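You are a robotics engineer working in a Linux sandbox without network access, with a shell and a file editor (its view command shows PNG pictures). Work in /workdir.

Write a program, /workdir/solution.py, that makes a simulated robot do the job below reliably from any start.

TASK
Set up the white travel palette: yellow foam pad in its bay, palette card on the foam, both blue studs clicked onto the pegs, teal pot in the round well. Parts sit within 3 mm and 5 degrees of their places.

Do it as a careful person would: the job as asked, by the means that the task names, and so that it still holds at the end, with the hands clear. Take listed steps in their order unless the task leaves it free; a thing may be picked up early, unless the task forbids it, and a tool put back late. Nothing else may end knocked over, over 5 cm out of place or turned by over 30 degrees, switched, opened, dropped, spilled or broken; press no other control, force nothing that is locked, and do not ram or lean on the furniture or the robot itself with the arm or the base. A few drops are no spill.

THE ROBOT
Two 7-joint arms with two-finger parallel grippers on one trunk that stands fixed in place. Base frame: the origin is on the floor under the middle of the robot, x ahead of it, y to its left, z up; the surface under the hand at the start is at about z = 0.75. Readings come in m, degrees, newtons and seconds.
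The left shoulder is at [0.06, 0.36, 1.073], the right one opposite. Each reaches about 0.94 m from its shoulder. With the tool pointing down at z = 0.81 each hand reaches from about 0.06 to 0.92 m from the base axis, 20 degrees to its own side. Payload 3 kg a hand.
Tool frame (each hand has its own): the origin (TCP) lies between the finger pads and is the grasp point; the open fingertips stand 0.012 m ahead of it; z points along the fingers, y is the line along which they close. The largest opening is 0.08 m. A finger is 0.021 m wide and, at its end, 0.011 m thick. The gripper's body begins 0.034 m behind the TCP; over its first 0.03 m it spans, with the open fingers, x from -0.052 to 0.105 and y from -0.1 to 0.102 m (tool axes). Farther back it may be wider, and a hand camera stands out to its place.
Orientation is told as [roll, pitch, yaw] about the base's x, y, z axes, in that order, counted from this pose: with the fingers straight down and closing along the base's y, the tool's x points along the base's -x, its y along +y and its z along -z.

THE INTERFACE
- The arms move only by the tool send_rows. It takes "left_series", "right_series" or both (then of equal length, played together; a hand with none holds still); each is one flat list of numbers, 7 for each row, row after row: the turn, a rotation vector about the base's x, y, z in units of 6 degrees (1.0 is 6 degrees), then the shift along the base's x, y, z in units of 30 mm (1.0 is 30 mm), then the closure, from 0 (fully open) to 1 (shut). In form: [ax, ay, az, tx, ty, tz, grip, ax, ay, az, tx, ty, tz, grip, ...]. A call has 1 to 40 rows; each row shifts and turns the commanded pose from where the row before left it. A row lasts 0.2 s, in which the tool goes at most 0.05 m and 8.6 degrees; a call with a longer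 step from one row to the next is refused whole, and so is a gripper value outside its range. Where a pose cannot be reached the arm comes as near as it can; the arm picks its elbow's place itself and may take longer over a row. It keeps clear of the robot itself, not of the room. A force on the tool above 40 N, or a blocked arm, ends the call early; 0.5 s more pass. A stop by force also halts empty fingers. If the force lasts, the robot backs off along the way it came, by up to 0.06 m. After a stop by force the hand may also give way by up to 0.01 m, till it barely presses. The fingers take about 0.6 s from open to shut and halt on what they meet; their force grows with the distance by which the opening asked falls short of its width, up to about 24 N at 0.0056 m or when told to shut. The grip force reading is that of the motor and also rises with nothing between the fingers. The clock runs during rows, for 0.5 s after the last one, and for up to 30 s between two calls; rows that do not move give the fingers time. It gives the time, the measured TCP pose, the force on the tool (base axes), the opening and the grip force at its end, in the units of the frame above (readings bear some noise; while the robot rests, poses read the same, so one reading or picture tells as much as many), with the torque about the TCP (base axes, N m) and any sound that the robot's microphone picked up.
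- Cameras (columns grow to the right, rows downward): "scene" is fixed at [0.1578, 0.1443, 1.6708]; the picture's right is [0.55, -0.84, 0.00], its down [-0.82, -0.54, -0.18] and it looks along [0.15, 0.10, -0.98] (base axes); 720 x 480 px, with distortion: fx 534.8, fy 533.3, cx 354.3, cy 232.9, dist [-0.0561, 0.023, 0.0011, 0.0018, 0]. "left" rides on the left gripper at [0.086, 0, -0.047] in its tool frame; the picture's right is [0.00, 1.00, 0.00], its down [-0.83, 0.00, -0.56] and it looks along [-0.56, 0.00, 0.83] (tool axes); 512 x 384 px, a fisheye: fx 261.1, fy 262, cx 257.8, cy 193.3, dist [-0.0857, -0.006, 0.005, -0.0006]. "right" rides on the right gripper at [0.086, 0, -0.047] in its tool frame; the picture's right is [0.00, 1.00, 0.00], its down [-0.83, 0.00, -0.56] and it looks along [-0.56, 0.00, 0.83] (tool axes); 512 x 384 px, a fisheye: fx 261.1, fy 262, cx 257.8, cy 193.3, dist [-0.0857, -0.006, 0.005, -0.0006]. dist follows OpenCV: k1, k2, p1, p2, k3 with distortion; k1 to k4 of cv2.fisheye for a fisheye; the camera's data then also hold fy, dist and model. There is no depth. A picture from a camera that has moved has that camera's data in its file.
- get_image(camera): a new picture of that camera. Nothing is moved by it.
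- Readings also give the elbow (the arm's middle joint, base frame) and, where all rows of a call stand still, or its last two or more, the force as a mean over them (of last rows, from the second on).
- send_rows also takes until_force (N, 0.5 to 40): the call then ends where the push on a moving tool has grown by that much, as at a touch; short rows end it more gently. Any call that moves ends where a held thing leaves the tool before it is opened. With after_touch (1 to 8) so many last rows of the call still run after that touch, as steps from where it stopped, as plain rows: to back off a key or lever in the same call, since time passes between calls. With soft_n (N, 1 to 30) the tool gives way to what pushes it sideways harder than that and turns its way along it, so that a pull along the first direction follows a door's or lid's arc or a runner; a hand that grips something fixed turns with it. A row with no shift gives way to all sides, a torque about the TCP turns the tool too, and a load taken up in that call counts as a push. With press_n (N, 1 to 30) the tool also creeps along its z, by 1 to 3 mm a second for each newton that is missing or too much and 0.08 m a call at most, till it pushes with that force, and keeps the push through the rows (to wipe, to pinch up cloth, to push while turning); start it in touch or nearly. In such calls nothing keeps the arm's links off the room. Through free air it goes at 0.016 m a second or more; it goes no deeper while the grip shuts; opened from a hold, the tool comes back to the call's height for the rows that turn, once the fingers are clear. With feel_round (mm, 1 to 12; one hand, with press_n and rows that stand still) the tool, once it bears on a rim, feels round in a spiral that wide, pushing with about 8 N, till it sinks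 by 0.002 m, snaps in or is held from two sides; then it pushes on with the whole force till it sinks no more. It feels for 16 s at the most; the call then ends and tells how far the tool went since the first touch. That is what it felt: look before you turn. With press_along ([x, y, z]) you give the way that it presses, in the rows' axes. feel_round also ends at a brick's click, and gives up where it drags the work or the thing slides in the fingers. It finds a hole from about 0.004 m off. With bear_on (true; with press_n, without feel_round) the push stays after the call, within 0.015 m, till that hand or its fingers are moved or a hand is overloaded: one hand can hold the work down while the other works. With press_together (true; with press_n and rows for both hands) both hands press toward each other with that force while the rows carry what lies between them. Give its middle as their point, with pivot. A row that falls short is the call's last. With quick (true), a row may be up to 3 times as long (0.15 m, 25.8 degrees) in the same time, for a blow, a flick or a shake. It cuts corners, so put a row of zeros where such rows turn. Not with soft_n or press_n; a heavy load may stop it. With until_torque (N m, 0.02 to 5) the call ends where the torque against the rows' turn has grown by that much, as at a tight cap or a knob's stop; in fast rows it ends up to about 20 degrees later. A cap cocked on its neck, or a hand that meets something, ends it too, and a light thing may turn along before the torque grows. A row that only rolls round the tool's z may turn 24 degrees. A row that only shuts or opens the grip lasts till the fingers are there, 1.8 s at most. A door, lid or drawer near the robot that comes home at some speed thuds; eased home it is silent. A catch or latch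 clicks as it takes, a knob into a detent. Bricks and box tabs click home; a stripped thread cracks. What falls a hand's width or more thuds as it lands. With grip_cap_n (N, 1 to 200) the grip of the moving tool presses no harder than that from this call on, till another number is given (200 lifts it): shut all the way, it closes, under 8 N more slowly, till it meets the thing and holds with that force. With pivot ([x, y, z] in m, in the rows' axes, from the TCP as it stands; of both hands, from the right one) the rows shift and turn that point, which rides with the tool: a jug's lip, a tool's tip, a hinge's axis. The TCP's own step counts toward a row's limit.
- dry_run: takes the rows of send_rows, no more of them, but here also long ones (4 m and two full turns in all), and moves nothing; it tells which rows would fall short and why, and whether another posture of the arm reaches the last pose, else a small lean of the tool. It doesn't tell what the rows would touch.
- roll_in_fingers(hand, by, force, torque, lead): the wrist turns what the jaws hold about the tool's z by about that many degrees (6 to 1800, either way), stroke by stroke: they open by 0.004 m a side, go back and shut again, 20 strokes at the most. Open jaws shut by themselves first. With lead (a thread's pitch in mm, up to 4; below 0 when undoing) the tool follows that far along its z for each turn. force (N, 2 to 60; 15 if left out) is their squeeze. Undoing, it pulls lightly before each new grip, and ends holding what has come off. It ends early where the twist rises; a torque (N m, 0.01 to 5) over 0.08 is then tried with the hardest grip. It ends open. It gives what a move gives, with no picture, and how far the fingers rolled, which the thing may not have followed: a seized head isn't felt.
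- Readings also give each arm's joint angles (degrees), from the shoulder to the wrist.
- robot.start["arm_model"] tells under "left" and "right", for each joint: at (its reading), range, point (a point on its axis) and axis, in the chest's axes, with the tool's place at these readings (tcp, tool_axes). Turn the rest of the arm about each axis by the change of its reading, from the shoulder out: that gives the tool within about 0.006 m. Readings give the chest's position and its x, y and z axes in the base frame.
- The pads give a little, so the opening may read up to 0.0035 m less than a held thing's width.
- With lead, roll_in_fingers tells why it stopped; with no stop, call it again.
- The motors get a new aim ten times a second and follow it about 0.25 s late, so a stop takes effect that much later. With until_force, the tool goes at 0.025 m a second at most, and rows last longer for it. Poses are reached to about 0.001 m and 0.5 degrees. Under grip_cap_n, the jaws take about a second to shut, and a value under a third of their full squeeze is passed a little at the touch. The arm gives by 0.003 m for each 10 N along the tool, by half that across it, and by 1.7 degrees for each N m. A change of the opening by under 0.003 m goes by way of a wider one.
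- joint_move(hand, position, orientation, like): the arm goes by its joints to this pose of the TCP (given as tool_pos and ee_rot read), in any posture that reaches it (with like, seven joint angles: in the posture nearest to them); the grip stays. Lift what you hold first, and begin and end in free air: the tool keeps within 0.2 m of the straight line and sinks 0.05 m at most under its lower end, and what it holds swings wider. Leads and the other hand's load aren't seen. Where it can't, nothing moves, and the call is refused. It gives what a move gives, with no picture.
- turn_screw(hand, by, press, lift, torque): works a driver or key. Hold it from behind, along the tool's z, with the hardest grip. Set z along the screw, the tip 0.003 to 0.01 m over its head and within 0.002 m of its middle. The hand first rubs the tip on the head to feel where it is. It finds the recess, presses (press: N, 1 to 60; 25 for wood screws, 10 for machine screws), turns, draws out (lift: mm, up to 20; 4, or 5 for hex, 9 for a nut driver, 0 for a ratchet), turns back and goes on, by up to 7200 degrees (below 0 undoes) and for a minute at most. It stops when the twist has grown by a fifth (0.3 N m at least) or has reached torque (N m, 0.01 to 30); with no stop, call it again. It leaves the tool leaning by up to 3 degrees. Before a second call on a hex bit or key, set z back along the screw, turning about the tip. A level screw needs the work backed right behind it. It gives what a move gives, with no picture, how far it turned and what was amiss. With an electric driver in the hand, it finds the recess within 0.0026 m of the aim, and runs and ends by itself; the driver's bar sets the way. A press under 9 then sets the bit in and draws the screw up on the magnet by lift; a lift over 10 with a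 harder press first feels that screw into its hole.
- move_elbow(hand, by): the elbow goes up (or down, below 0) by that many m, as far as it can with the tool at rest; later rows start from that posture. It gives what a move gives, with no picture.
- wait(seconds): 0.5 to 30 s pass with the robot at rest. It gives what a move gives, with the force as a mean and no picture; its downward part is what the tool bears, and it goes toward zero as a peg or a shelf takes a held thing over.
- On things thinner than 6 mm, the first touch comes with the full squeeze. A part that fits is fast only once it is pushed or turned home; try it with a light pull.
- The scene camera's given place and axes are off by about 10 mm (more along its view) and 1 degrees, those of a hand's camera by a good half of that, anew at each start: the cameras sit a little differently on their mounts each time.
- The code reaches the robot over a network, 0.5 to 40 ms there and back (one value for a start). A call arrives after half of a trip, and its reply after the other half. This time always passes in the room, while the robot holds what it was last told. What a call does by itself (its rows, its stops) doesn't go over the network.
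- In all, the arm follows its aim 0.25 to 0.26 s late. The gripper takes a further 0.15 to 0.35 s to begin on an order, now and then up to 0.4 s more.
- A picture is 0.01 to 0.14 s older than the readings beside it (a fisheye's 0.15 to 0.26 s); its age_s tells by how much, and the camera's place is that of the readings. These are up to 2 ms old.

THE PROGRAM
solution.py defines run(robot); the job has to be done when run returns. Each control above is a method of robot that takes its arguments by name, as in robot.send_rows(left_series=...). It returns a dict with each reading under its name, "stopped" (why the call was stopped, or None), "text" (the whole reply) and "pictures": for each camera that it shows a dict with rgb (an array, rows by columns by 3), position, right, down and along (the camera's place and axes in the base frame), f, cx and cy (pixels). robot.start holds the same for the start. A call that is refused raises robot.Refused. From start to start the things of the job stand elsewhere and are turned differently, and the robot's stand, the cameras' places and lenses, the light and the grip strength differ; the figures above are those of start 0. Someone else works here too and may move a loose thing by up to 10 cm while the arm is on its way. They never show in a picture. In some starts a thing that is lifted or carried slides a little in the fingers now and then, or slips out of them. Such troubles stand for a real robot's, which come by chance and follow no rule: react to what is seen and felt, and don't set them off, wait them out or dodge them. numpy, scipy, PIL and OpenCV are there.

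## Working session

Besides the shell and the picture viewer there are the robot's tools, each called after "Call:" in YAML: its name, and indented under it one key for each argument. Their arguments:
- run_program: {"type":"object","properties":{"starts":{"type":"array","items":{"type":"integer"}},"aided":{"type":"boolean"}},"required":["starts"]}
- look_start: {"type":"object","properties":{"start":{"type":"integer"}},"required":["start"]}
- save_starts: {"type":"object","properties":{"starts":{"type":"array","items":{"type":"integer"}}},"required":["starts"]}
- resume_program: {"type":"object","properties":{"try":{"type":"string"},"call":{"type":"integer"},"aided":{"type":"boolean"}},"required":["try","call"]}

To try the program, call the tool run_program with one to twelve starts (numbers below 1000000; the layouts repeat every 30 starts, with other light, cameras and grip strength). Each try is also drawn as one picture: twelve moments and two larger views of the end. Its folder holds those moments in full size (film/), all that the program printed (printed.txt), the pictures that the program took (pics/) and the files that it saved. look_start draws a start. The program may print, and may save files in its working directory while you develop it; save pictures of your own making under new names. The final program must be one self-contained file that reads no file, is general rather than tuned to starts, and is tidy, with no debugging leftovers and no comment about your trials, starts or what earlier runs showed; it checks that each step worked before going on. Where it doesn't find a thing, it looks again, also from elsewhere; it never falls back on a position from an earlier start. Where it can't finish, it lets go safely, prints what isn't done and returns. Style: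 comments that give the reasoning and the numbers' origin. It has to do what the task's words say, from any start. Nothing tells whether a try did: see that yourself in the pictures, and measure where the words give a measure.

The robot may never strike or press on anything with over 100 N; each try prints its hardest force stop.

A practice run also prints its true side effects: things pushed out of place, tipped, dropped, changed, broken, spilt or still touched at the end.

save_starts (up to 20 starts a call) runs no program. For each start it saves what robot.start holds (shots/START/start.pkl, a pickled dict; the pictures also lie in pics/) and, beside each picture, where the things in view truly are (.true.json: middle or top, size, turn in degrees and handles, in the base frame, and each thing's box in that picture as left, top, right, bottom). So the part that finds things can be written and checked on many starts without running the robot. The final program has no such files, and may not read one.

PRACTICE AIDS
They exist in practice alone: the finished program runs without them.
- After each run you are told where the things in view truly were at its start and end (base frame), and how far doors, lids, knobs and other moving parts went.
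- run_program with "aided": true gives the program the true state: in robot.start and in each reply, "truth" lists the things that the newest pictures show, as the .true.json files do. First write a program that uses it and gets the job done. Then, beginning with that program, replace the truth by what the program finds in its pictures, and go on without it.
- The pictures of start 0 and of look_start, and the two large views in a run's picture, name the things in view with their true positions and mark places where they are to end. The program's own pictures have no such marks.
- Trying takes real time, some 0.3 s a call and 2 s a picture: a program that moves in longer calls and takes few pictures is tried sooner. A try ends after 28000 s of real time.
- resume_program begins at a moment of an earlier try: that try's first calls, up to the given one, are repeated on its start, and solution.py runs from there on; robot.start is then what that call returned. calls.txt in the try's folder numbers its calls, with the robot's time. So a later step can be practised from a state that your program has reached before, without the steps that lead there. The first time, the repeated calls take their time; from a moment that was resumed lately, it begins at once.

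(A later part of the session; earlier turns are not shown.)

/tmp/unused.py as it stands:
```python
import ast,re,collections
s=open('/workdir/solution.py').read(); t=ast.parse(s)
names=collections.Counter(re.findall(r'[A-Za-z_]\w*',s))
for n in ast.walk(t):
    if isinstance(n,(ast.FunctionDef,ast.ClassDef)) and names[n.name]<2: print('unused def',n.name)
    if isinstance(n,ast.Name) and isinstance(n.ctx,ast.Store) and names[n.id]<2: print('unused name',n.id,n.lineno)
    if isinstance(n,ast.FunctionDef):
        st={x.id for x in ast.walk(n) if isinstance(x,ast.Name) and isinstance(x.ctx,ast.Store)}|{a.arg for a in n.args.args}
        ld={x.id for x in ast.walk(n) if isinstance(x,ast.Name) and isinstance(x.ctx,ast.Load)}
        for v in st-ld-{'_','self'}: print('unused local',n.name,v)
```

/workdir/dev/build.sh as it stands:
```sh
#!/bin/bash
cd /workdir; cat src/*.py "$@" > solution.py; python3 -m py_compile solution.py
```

```bash
cd /workdir && cat src/50_job.py
```

```text
# ---------------------------------------------------------------- the job

SQUEEZE = {FOAM: 12, CARD: 10, STUD: 200, POT: 18}      # N; the stud must stand the push onto its peg
# How far a part may have slid or turned in the fingers, as a freedom for the fit.
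# One picture cannot tell a small part's shift from its distance, and it is its weight that makes it slide.
IN_HAND = {FOAM: (8, 1, 3, 4, 6, 1), CARD: (8, 1, 3, 4, 6, 1), STUD: (0, 0, 5, 0, 0, 0), POT: (0, 0, 5, 0, 0, 0)}
# How far the fingertips may reach below a part's underside (mm) when it is seated. They stay on
# the rim: a sheet falls the rest of the way, and lands true only from close above.
OVERHANG = {FOAM: 3, CARD: 3, STUD: -0.5, POT: -10}


class Job:
    def __init__(self, robot):
        self.arm = Arm(robot)
        self.eye = Eye(robot, self.arm)
        self.bench = Bench(self.arm, self.eye)
        self.failed = []                # tool poses of grips that came to nothing
        self.doubted = np.zeros(3)      # where the palette was when it last seemed to have moved

    @property
    def tool(self):
        return Thing(None, self.arm.p, self.arm.R)

    def missing(self):
        return [name for name in SEATS if name not in self.bench.seated]

    def loose_parts(self):
        """Those known that would do for the next step, the nearest first."""
        return sorted(self.bench.parts(SEATS[self.missing()[0]][0]), key=lambda t: radius(t.p))

    def work(self):
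        """Always do the first step that the palette shows to be open, so whatever goes wrong
        on the way is met by looking again."""
        self.bench.calibrate()
        for _ in range(30):
            try:
                self.advance(self.missing()[0])
            except Lost:
                self.let_go()
                self.search()
            if not self.missing():
                return
        raise Stuck("the parts do not stay in their places")

    def search(self):
        """Look at everything anew; while the next part does not show, also from other places."""
        for ahead in (0.1, 0.17, 0.0):
            close = self.bench.inspect()
            self.bench.survey(self.bench.overview(ahead), close)
            if not self.missing() or self.loose_parts():
                return
        raise Stuck("the next part is not to be found")

    def advance(self, name):
        """Pick up the part for that seat and put it there, or down again for a better grip."""
        if not self.loose_parts():
            raise Lost
        thing = self.bench.close_up(self.loose_parts()[0])
        grip = choose_grip(self.bench, thing, self.failed)
        misses = sum(np.linalg.norm(f.p - thing.p) < 0.07 for f in self.failed)
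        # If a card leans across its width, the pads pass over its low edge, so one miss is enough.
        patience = 0 if thing.kind is CARD and abs(thing.R[2, 1]) > np.sin(np.radians(10)) else 3
        if not thing.kind.is_round and (grip is None or misses > patience):
            self.failed.clear()
            self.shift(thing)
            raise Lost
        if grip is None:
            raise Stuck(f"there is no way to grip the {thing.kind.name}")
        self.pick(thing, *grip)
        if not self.ready_to_seat() or (thing.kind.is_round and thing.tilt > 12):
            self.set_down(name)
        elif self.place(name):
            self.bench.inspect()
        else:
            self.set_down(name)
            raise Lost

    def pick(self, thing, grip, opening):
        """Pinch the thing and lift it."""
        arm, kind = self.arm, thing.kind
        tried = any(np.linalg.norm(f.p - grip.p) < 0.02 for f in self.failed)
        self.failed.append(grip)
        arm.jaws(opening)
        if not arm.travel(*held_off(grip.at(-0.025 * UP), grip.R, min(stretch(grip.p, grip.R), BENT))):
            raise Lost
        # It may have been moved while the arm was on its way. This one picture can err, so it
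        # does not speak twice against the same place.
        freedom = 4, 4, 0, 0, 0, 0 if kind.is_round else 3
        again = fit(thing, [self.eye.look()], freedom, (10, 6, 3, 3), self.bench.screens(thing))
        plain = thing.tilt < 25 and (kind is not CARD or self.bench.palette.top(thing.p) < 0)
        if plain and not tried and (again.match < 0.4 or np.linalg.norm(again.p - thing.p) > 4 * MM):
            raise Lost
        self.pinch(thing, grip, opening)
        arm.held = thing.inside(self.tool)
        middle = arm.held.middle * [1, 0, 1]                # the fingers centre it
        if kind.is_round:                                   # and square it
            arm.held.R = turn([0, -1, 0], pitch_of(arm.held.R[:, 2])) @ DOWN
        arm.held.p += middle - arm.held.middle
        self.bench.things.remove(thing)
        self.check_hold()
        arm.rise(0.018, step=0.008)
        self.measure(self.look(), IN_HAND[kind])
        self.failed.clear()

    def pinch(self, thing, grip, opening):
        """Close the fingers on the thing. A tip may ride over the card's thin edge, so they
        first go just 4 mm past its width: if they get there, it has not been swept aside
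        and they can try again. A leaning card is better swept off its prop."""
        arm, kind = self.arm, thing.kind
        wary = kind is CARD and abs(grip.R[:, 1] @ thing.R[:, 2]) < np.sin(np.radians(6))
        cap = SQUEEZE[kind]
        for _ in range(4):
            self.reach_down(thing, grip, opening)
            caught = not wary or (arm.jaws(kind.width - 4 * MM, grip_cap_n=cap) and arm.width > kind.width - 1.5 * MM)
            if caught and arm.jaws(0, grip_cap_n=cap):
                return
            arm.jaws(opening)
            arm.move(arm.aim_p - 5 * MM * arm.aim_R[:, 2])
        raise Lost

    def reach_down(self, thing, grip, opening):
        """Bring the open fingers down beside the thing, by touch, in case they land on something."""
        arm, kind = self.arm, thing.kind
        near = grip.at(-(BITE[kind][0] + 2.5) * MM * UP)
        if arm.touch(near - arm.p) or not arm.settle(near, grip.R, 0.8 * MM):
            raise Lost
        # The card is 0.6 mm thin; where it lies on something, the tips have to rest on that too.
        if kind is CARD and self.bench.clearance(grip.at(hand_points(opening, kind.width)), but=thing) < 0.5 * MM:
            arm.touch(grip.at(2.5 * MM * UP) - arm.p, step=1.5 * MM)
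        elif not arm.touch(grip.p - arm.p):
            arm.settle(grip.p, grip.R, 0.7 * MM)
        if grip.local(arm.p)[2] < -2.5 * MM:
            raise Lost

    def shift(self, thing):
        """Where a sheet cannot be pinched as it lies, push it off its prop,
        or else press two fingertips on it and draw it into the open."""
        arm = self.arm
        push = thing.tilt > 8 and choose_push(self.bench, thing)
        start, stroke = push or choose_drag(self.bench, thing)
        arm.jaws(0.02)
        if not arm.travel(start.at(-0.025 * UP), start.R):
            return
        if push:
            arm.touch(start.p - arm.p)
            if arm.settle(start.p, start.R):
                arm.touch(stroke, 4)
        elif arm.touch(start.p - arm.p - 0.01 * UP):
            arm.move(arm.aim_p + stroke, step=4 * MM, press_n=3)
            arm.aim_p = arm.p

    def check_hold(self):
        """The opening reads up to 3.5 mm under a held thing's width, less still if it is held aslant."""
        arm = self.arm
        least = arm.held.kind.width * abs(arm.held.R[1, 1]) - 5 * MM
        if not least < arm.width < arm.held.kind.width + 3 * MM or "left the tool" in str(arm.stopped):
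            raise Lost

    def look(self):
        self.check_hold()
        return self.eye.look()

    def measure(self, view, freedom):
        """See how the part sits in the fingers. Where it was gripped is known better than one
        picture tells (0.5 mm and 2 degrees for a sheet, twice that for a small part), so only
        a clear change counts."""
        part, view.load = view.load, None
        slides = (0, 7 * MM, 14 * MM) if part.kind.is_round else (0,)
        guesses = [Thing(part.kind, part.p - slide * UP, part.R) for slide in slides]
        found = max((fit(guess, [view], freedom) for guess in guesses), key=lambda t: t.match)
        if found.match > {CARD: 0.15, POT: 0.3}.get(part.kind, 0.5):
            pinch = part.local(view.tool.p) * [1, 0, 0] + UP * part.kind.height / 2
            shift = part.local(found.at(pinch)) - pinch
            askew = Rot.from_matrix(part.R.T @ found.R).as_rotvec()
            doubt = 2 if part.kind.is_round else 1
            shift *= abs(shift) > doubt * np.array([0.9, 0.9, 1.2]) * MM
            R = part.R @ Rot.from_rotvec(askew * (abs(askew) > doubt * np.radians(2.5))).as_matrix()
            part = Thing(part.kind, part.at(pinch + shift) - R @ pinch, R)
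        self.arm.held, view.load = part.inside(view.tool), part

    def tool_for(self, goal):
        """The tool pose that puts the held part at the goal, but with the closing line level,
        so that neither finger touches down early, and pitched no more than the hand can."""
        held = self.arm.held
        pitch = np.clip(pitch_of(held.R[:, 2]), *PITCH)
        R = upright(bearing((goal.R @ held.R.T)[:, 1]) - 90) @ turn([0, 1, 0], pitch)
        return Thing(None, goal.middle - R @ held.middle, R)

    def underside(self):
        """Points on the held part and under the hand, in the tool frame."""
        kind = self.arm.held.kind
        face = np.vstack([lattice(kind.length, kind.width, 5 * MM), kind.outline[0]])
        face = face[kind.covers(face[:, 0], face[:, 1], MM)]
        part = self.arm.held.at(np.vstack([face, face + UP * kind.height]))
        return np.vstack([part, hand_points(kind.width, kind.width)])

    def ready_to_seat(self):
        """Whether the part is held square enough, and close enough to the tips."""
        held = self.arm.held
        overhang = -held.local(hand_points(held.kind.width, held.kind.width))[:, 2].min()
        return overhang < OVERHANG[held.kind] * MM and abs(held.R[1, 2]) < np.sin(np.radians(4))

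    def best_way(self, goal):
        """Of the turns that leave the goal the same, the one that suits the arm and has room;
        with its cost, which is over 5 if none does."""
        def cost(turned):
            tool = self.tool_for(turned)
            hand = tool.at(hand_points(goal.kind.width + 8 * MM, goal.kind.width))
            hand[:, 2] += max(self.bench.level - hand[:, 2].min(), 0)
            room = self.bench.clearance(hand) if goal.kind.is_round else 1
            swing = abs(yaw_and_lean(tool.p, tool.R)[0] - yaw_and_lean(self.arm.p, self.arm.R)[0])
            return 10 * (not reachable(tool.p, tool.R, 0.2)) + awkwardness(tool) + 6 * ramp(room, MM, -MM) + swing / 600

        yaws = range(0, 360, 15 if goal.kind.is_round else 180)
        ways = [Thing(goal.kind, goal.p, goal.R @ turn(UP, yaw)) for yaw in yaws]
        return min(((way, cost(way)) for way in ways), key=lambda pair: pair[1])

    def carry(self, tool):
        """Take the part over to above that tool pose: low, and round the things on the bench
        rather than over them, so that it comes to no harm if it slips out."""
        arm, bench, load = self.arm, self.bench, self.underside()

        def heights(via):
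            """For each pose on the way, the lowest at which the TCP could pass there."""
            way = [(arm.p, arm.R)] + arm.route(via + [(tool.p, tool.R)], 0.015)
            return -bench.clearance(np.array([p * FLAT + load @ R.T for p, R in way]), margin=8 * MM)

        floor = bench.level - (load @ tool.R.T)[:, 2].min()
        direct = arm.path(tool.p, tool.R, 0.015)
        aside = unit(np.cross(UP, tool.p - arm.p))
        detours = [(p + shift * aside, R)
                   for p, R in direct[2:-2:len(direct) // 4 + 1] for shift in np.arange(-0.12, 0.13, 0.04)]
        vias = [[]] + [[(p, R)] for p, R in detours if reachable(p, R, 0.24, 0.69) and bench.amid(p)]
        via = min(vias, key=lambda via: np.sum(1 + ((heights(via) - floor) / 0.01) ** 2))
        # The pot is the tallest loose thing, and someone may have put it in the way.
        least = floor + (STUD if arm.held.kind is POT else POT).height + 6 * MM
        height = max(heights(via).max() + 9 * MM, least, tool.p[2] + 0.012)
        arm.travel(tool.p * FLAT + height * UP, tool.R, height, 0.03, via)
        self.check_hold()

    def set_down(self, name):
        """Lay the part on a bare place of the bench; a round one that is put down aslant tips onto
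        its nearest face. If there is no room for a sheet, it comes to lie flat over its seat too."""
        arm, bench = self.arm, self.bench
        spots = (spot for spot, cost in map(self.best_way, bench.free_spots(arm.held.kind)) if cost < 5)
        for spot in islice(spots, 2):
            self.carry(self.tool_for(spot))
            self.measure(self.look(), IN_HAND[spot.kind])
            if self.lower() < 4 * MM:
                break
            bench.bare &= spot.top(GRID, 0.02) < 0          # something may have been put there
        else:
            if not arm.held.kind.is_round:
                self.hover(self.best_way(bench.seat(name))[0])
            self.lower()
            raise Lost                                      # how it comes to lie there has to be seen
        self.check_hold()
        bench.things.append(arm.held.carried_by(self.tool))
        self.let_go()

    def lower(self):
        """Lower the part till it touches; gives how far above the bench that was."""
        def gap():
            return self.tool.at(self.underside())[:, 2].min() - self.bench.level

        self.arm.touch(-(gap() + 4 * MM) * UP, step=1.2 * MM)
        return gap()

    def hover(self, seat):
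        """Bring the held part over its seat and see whether it has slid; False if the palette
        seems to have been moved. If it was doubted before at this very place, it has not."""
        kind, palette = seat.kind, self.bench.palette
        # The card stops short, so that its end shows against the foam rather than the white rim.
        self.carry(self.tool_for(seat).moved([-8 * MM * (kind is CARD), 0, 0, 0, 0, 0]))
        view = self.look()
        self.measure(view, (8, 0, 0, 0, 0, 0) if kind is CARD else IN_HAND[kind])
        if self.bench.palette_stays(view) or np.linalg.norm(palette.p - self.doubted) < 3 * MM:
            return True
        self.doubted = palette.p
        return False

    def place(self, name):
        """Put the held part in its place in the palette and let go; False if it is still held."""
        seat, _ = self.best_way(self.bench.seat(name))
        if not self.hover(seat):
            return False
        # A stud finds its peg from about 1 mm off, and most doubt lies along the tool's x.
        # The first miss may also come from a part that has slid, which the next picture shows.
        for offset in ((0, 0), (0, 0), (1, 0), (-1, 0), (0, 1), (0, -1), (2, 0), (-2, 0)):
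            tool = self.tool_for(seat)
            tool.p += 1.4 * MM * (tool.R[:, :2] @ offset) * FLAT
            if self.push_in(tool) if seat.kind.is_round else self.lay_in(tool):
                self.bench.things.append(self.arm.held.carried_by(self.tool))
                self.let_go()
                return True
            self.arm.rise(6 * MM)
            self.measure(self.look(), IN_HAND[seat.kind])
        return False

    def lay_in(self, tool):
        """The bay is only 2.4 mm wider than the foam, and the arm wanders by 1 mm on its way down,
        so the last correction comes at the very place of letting go."""
        tips = tool.at(hand_points(self.arm.held.kind.width, self.arm.held.kind.width))[:, 2].min()
        rim = self.bench.palette.at(UP * PALETTE.height)[2]
        goal = tool.p + max(rim + 1.2 * MM - tips, MM) * UP
        self.arm.touch(goal + 4 * MM * UP - self.arm.p)
        self.arm.settle(goal + 4 * MM * UP, tool.R, 0.8 * MM)
        self.arm.touch(goal - self.arm.p)
        self.arm.settle(goal, tool.R, 0.4 * MM)
        self.check_hold()
        return True

    def push_in(self, tool):
        """Line a round part up over its peg or well and lower it; True if it went home.
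        One that stands on the peg's top or the well's rim is 8 mm too high."""
        arm, kind = self.arm, self.arm.held.kind
        above = tool.p + 10.5 * MM * UP
        arm.touch(above - arm.p)
        arm.settle(above, tool.R, 0.4 * MM)
        self.check_hold()
        # The stud snaps home at 4 N and slides in the fingers at 21 N.
        arm.touch((tool.p[2] - 7 * MM - arm.p[2]) * UP, 3 if kind is POT else 8, step=1.5 * MM)
        self.check_hold()
        return "snap" in arm.heard or arm.p[2] < tool.p[2] + 4.5 * MM

    def let_go(self):
        """Open a little, so as not to sweep anything aside, draw back, and open fully."""
        arm = self.arm
        if arm.held:
            arm.jaws(arm.held.kind.width + 8 * MM)
            arm.held = None
        least = stretch(arm.aim_p, arm.aim_R) - 3 * MM
        arm.move(*held_off(arm.aim_p - 0.03 * arm.aim_R[:, 2], arm.aim_R, least), step=0.012)
        arm.closure = 0.0
        arm.move(*held_off(arm.aim_p * FLAT + max(arm.aim_p[2], CRUISE) * UP, arm.aim_R, BENT))


def run(robot):
    park_right_arm(robot)
    job = Job(robot)
    try:
        job.work()
    except Exception as trouble:        # whatever the cause, nothing may be left in the fingers
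        print(f"Not done: {', '.join(job.missing())}. Reason: {trouble!r}")
        if job.arm.held:
            job.lower()
        job.let_go()
    job.arm.rise(0.12)                  # the hand ends well clear of the work
```

```bash
cd /workdir && cat dev/log.py | head -120; cat dev/ev.sh; cat dev/lg.sh; ls runs | tail -12
```

```text
# ======== dev logging ========
import pickle as _pk, time as _tm, traceback as _tb
np.set_printoptions(suppress=True,linewidth=200,precision=2)
_L=open('log.txt','w'); _S=dict(views=[],truth=[],t=0,depth=0,tag='')
def _log(*a): print(f"[{_S['t']:6.1f}]"+"  "*_S['depth'],*a,file=_L,flush=True)
_NM={'palette':'travel palette','foam pad':'yellow foam pad','card':'palette card','stud':'blue press stud','pot':'teal water pot','pad rest':'pad rest','lid':'palette lid','cutting mat':'work mat'}
def _d(t):
    if t is None or isinstance(t,(bool,np.bool_,str)): return str(t)
    if isinstance(t,(tuple,list)): return '('+', '.join(_d(a) for a in t)+')'
    if isinstance(t,Kind): return t.name
    if not isinstance(t,Thing):
        try: return str(np.round(t*1000,1)) if np.ndim(t)<2 else ''
        except Exception: return '?'
    if t.kind is None: return f"tool{(t.p*1000).round(1)} yaw {yaw_and_lean(t.p,t.R)[0]:.0f} lean {slope(t.R[:,2]):.1f} st {stretch(t.p,t.R):.3f}"
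    s=f"{t.kind.name}{(t.p*1000).round(1)} y{bearing(t.R[:,0]):.1f} p{np.degrees(np.arcsin(t.R[2,0])):.1f} r{np.degrees(np.arcsin(t.R[2,1])):.1f}{' FLIPPED' if t.tilt>90 else ''} m{t.match:.2f}"
    c=[a for a in _S['truth'] if a['name']==_NM.get(t.kind.name)]
    if c:
        a=min(c,key=lambda a:np.linalg.norm(t.middle-a['centre'])); s+=f" ERR{((t.middle-a['centre'])*1000).round(1)} {0 if t.kind.is_round else wrap(bearing(t.R[:,0])-a['yaw'],90):.1f}"
    return s
def _wrap(cls,name,after=None,quiet=False):
    f=getattr(cls,name) if cls else globals()[name]
    def g(*a,**k):
        if not quiet: _log(name,*[_d(x) for x in a if not isinstance(x,(Job,Bench,Arm,list,View))])
        _S['depth']+=1; old=_S['tag']; _S['tag']=name
        try: r=f(*a,**k)
        except Exception as e:
            if not hasattr(e,'told'): e.told=1; _log('!!',type(e).__name__,'in',name,e)
            raise
        finally: _S['depth']-=1; _S['tag']=old
        if after: after(r,*a)
        elif r is not None: _log(name,'->',_d(r))
        return r
    if cls: setattr(cls,name,g)
    else: globals()[name]=g
_read=Arm.read
def _rd(self,reply):
    _read(self,reply); self.force=np.array(reply["left_force"]); _S['t']=reply.get('time_s',0)
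    if 'out of reach' in reply['text']: _log('SHORT',[l for l in reply['text'].split('\n') if 'out of reach' in l][0][60:170],(self.p*1000).round(1),'st',round(stretch(self.p,self.R),3),reply['left_joint angles'])
    for l in reply['text'].split('\n'):
        if 'leant' in l: _log('LEANT',l,(self.p*1000).round(1))
    if reply['stopped'] or reply.get('heard'): _log('*',str(reply['stopped'])[:70],reply.get('heard',''),(self.p*1000).round(1),reply["left_force"],'w',round(self.width*1000,1))
Arm.read=_rd
def _look(self):
    r=self.robot.get_image(camera='left'); v=View(self,r['pictures']['left']['rgb']); _S['truth']=r.get('truth',[])
    _S['views'].append(dict(tag=_S['tag'],pic=r['pictures']['left'],p=self.arm.p,R=self.arm.R,width=self.arm.width,held=self.arm.held and (self.arm.held.kind.name,self.arm.held.p,self.arm.held.R),truth=_S['truth'],mount=(self.mount.p,self.mount.R),cast=self.cast))
    if _S['tag']!='views': _log('picture',len(_S['views'])-1)
    return v
Eye.look=_look
_fit=fit
def fit(*a,**k):
    r=_fit(*a,**k)
    if _S['tag'] in ('inspect','pick','place','measure','calibrate','orient_palette','drag') and (r.match>.15 or _S['tag']!='inspect'): _log('fit',_d(r))
    return r
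_wrap(Bench,'views',lambda r,*a:_log('pictures',len(_S['views'])-len(r),'..',len(_S['views'])-1),True)
_wrap(Bench,'calibrate',lambda r,b:_log('level',round(b.level*1000,2),'mount',b.eye.mount.p*1000,'cast',b.eye.cast))
_wrap(Bench,'survey',lambda r,b,*a:[_log('  ',_d(t)) for t in b.things])
_wrap(Bench,'inspect',lambda r,b:_log('seated',[k[:14] for k in b.seated]))
for n in ('find_bleached_foam','find_palette','likeness','close_up','orient_palette','feel','palette_stays'): _wrap(Bench,n)
_wrap(Job,'measure',lambda r,j,*a:_log('held',(j.arm.held.p*1000).round(1),np.degrees(np.arcsin(j.arm.held.R[:2,2])).round(1),'w',round(j.arm.width*1000,1)),True)
_wrap(Arm,'settle',lambda r,a,p,R,*x:_log('settle',r,(a.p*1000).round(1),((a.p-p)*1000).round(1),Rot.from_matrix(a.R@R.T).as_rotvec(degrees=True)),True)
_wrap(Arm,'jaws',lambda r,a,w,*x:_log('jaws',round(w*1000,1),'->',round(a.width*1000,1),'at',(a.p*1000).round(1),a.force),True)
for n in [n for n in vars(Job) if not n.startswith('_') and n not in ('tool','missing','check_hold','look','measure','tool_for','underside','best_way','work','loose_parts')]: _wrap(Job,n)
_wrap(None,'choose_grip'); _wrap(None,'choose_drag'); _wrap(None,'choose_push')
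_re=Arm.reset_elbow
def _relb(s):
    if abs(s.swing)>60: _log('ELBOW',s.swing)
    _re(s)
Arm.reset_elbow=_relb
_trv=Arm.travel
def _travel(s,p,R,height=CRUISE,step=.04,via=()):
    if _S['tag']=='carry': _log('height',round(height*1000),'via',[(q[:2]*1000).round() for q,_ in via])
    return _trv(s,p,R,height,step,via)
Arm.travel=_travel
# checkpoints for resume_program
import os as _os, json as _js
_adv=Job.advance
def _enc(t): return None if t is None else (t.kind.name if t.kind else None,t.p,t.R,t.match)
_K={k.name:k for k in (PALETTE,FOAM,CARD,STUD,POT,REST,LID,MAT)}
def _dec(e): return None if e is None else Thing(_K.get(e[0]),e[1],e[2],e[3])
def _advance(self,name):
    b=self.bench; n=_S['calls']; _S.setdefault('names',[]).append(name)
    if _S['names'].count(name)>_S.get('most',8): raise Stuck('dev guard')
    _log('=== checkpoint call',n)
    return _adv(self,name)
Job.advance=_advance
_S['calls']=0
class _Count:
    def __init__(s,r): s.__dict__['r']=r
    def __getattr__(s,k):
        v=getattr(s.r,k)
        if k in('start','Refused'): return v
        def f(*a,**kw):
            _S['calls']+=1; return v(*a,**kw)
        return f
_run=run
def run(robot):
    t0=_tm.time(); robot=_Count(robot)
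    try: (globals().get('experiment') or _run)(robot)
    except BaseException:
        _tb.print_exc(file=_L); _L.flush(); print(_tb.format_exc()[-300:])
    finally:
        _pk.dump(dict(views=_S['views']),open('data.pkl','wb')); print('pictures',len(_S['views']),'robot s',_S['t'],'real s',round(_tm.time()-t0))
#!/bin/bash
# notable events only
for r in "$@"; do echo "== $r"; grep -E 'advance [a-z]|(hover|push_in|seat|palette_stays) -> False|!!|set_down$|LANDED| drag [a-z]|SHORT|ELBOW|right_up [a-z]|passed its limit|thud|pop|find_palette$|blocked|Traceback|settle False|left the tool' /workdir/runs/$r/log.txt | sed -E 's/ +/ /g; s/\[ /[/g; s/advance (foam|card|pot).*/\1/; s/advance stud on the (.....).*/\1/; s/ -> False/-/; s/!! Lost in /!/; s/\* stopped.*left the tool.*/SLIP/; s/^\[([0-9]+)\.[0-9]\] (foam|card|pot|outer|inner)$/\1:\2/; s/^\[[0-9.]+\] //; s/LANDED [a-z ]*/@/; s/\. / /g; s/\.\]/]/; s/ \[0\.7[0-9]*, 0\.[0-9]*\]//' | cut -c1-60 | tr '\n' ' ' | sed -E 's/ +/ /g' | cut -c1-${W:-900}; echo; done
#!/bin/bash
# dev/lg.sh RUN from_t to_t : compact log
awk -v a=${2:-0} -v b=${3:-99999} '{t=substr($0,2,6)+0; if (t>=a && t<=b) print}' /workdir/runs/$1/log.txt | grep -v -E 'ready_to_seat$|locate|^\S+ +\S* +choose_grip [a-z]|close_up [a-z]|pick -> True|let_go$|ready_to_seat -> True|  pick [a-z]|free_spot [a-z]|jaws (6|8|3|2|4)[0-9]\.|inspect$' | sed -E 's/stopped in row [0-9]+ \(left hand\): the force on the tool changed by as muc?h? */touch /; s/ +/ /g; s/\[ /[/g; s/ p-?0\.0 r-?0\.0//' | cut -c1-170
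037_start1054
037_start1055
038_start1054
039_start1054
040_start1054
040_start390
040_start393
040_start395
040_start398
040_start403
040_start413
040_start416
```

```bash
cd /workdir && grep -n -i -B6 -A6 "force on\|STOP" runs/040_start416/printed.txt | cut -c1-260 | head -90
```

```text
(no output)
```

```bash
cd /workdir && grep -n -B14 -A8 "passed its limit" runs/040_start416/log.txt | cut -c1-220 | head -70; W=900 dev/ev.sh 040_start416
```

```text
123-[ 352.9]     hover foam pad[634.2 224.5 757.9] y88.2 p0.0 r0.0 m0.00 ERR[  -0.8 -211.5  -22.1] 33.2
124-[ 352.9]       carry tool[634.1 222.5 767. ] yaw -92 lean 0.0 st 0.511
125-[ 352.9]         height 802 via [array([599., 399.])]
126-[ 357.7]       picture 43
127-[ 357.7]         fit foam pad[635.4 223.8 789.5] y88.2 p-0.4 r-14.6 m0.96 ERR[ 0.6 -0.1  0.4] 0.2
128-[ 357.7]       held [2.  0.8 8.9] [ -0. -15.] w 53.9
129-[ 357.7]       palette_stays
130-[ 357.7]       palette_stays -> True
131-[ 357.7]     hover -> True
132-[ 357.7]     lower
133-[ 362.9]       * stopped in row 23 (left hand): the force on the tool changed by as muc  [634.5 223.2 776.7] [-0.5, -0.5, -0.6] w 53.9
134-[ 362.9]     lower -> 10.8
135-[ 362.9]     !! Lost in set_down 
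136-[ 362.9] let_go
137:[ 363.8]     * stopped in row 1 (left hand): the force on the tool passed its limit a  [634.6 223.1 776.7] [1.2, -0.8, 1.0] w 61.7
138-[ 363.8]   jaws 63.0 -> 61.7 at [634.6 223.1 776.7] [ 1.2 -0.8  1. ]
139-[ 366.1] search
140-[ 366.1]   inspect
141-[ 379.3]     pictures 44 .. 46
142-[ 379.3]     fit palette[633.5 202.3 749.9] y-91.7 p0.0 r0.0 m1.00 ERR[-0.5  0.3 -3.9] 0.3
143-[ 379.3]     fit foam pad[635.8 225.5 760.8] y-91.5 p0.3 r6.0 m0.89 ERR[ 0.5  0.6 -0.2] 0.5
144-[ 379.3]     feel [634.1 224.6 763.9]  3000
145-[ 385.3]       jaws 4.0 -> 5.6 at [653.2 195.3 860.2] [-0.5  0.4  0.2]
== 040_start416
find_palette 78:foam !pick 179:foam !pick 287:foam ready_to_seat- !set_down * stopped in row 1 (left hand): the force on the tool passed 421:foam !pick 550:card 
```

```bash
cd /workdir && dev/build.sh && wc -l solution.py && (python3 /tmp/unused.py || true) && awk 'length>120' solution.py | wc -l && python3 -m pyflakes solution.py 2>&1 | head; timeout 500 python3 dev/smoke.py 031_start324 2>&1 | tail -5; rm -rf dev/src_041; cp -r src dev/src_041
```

```text
1705 solution.py
unused def run
unused local edges eye
unused local edges eye
unused local edges eye
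0
python3.13: No module named pyflakes
enough
```

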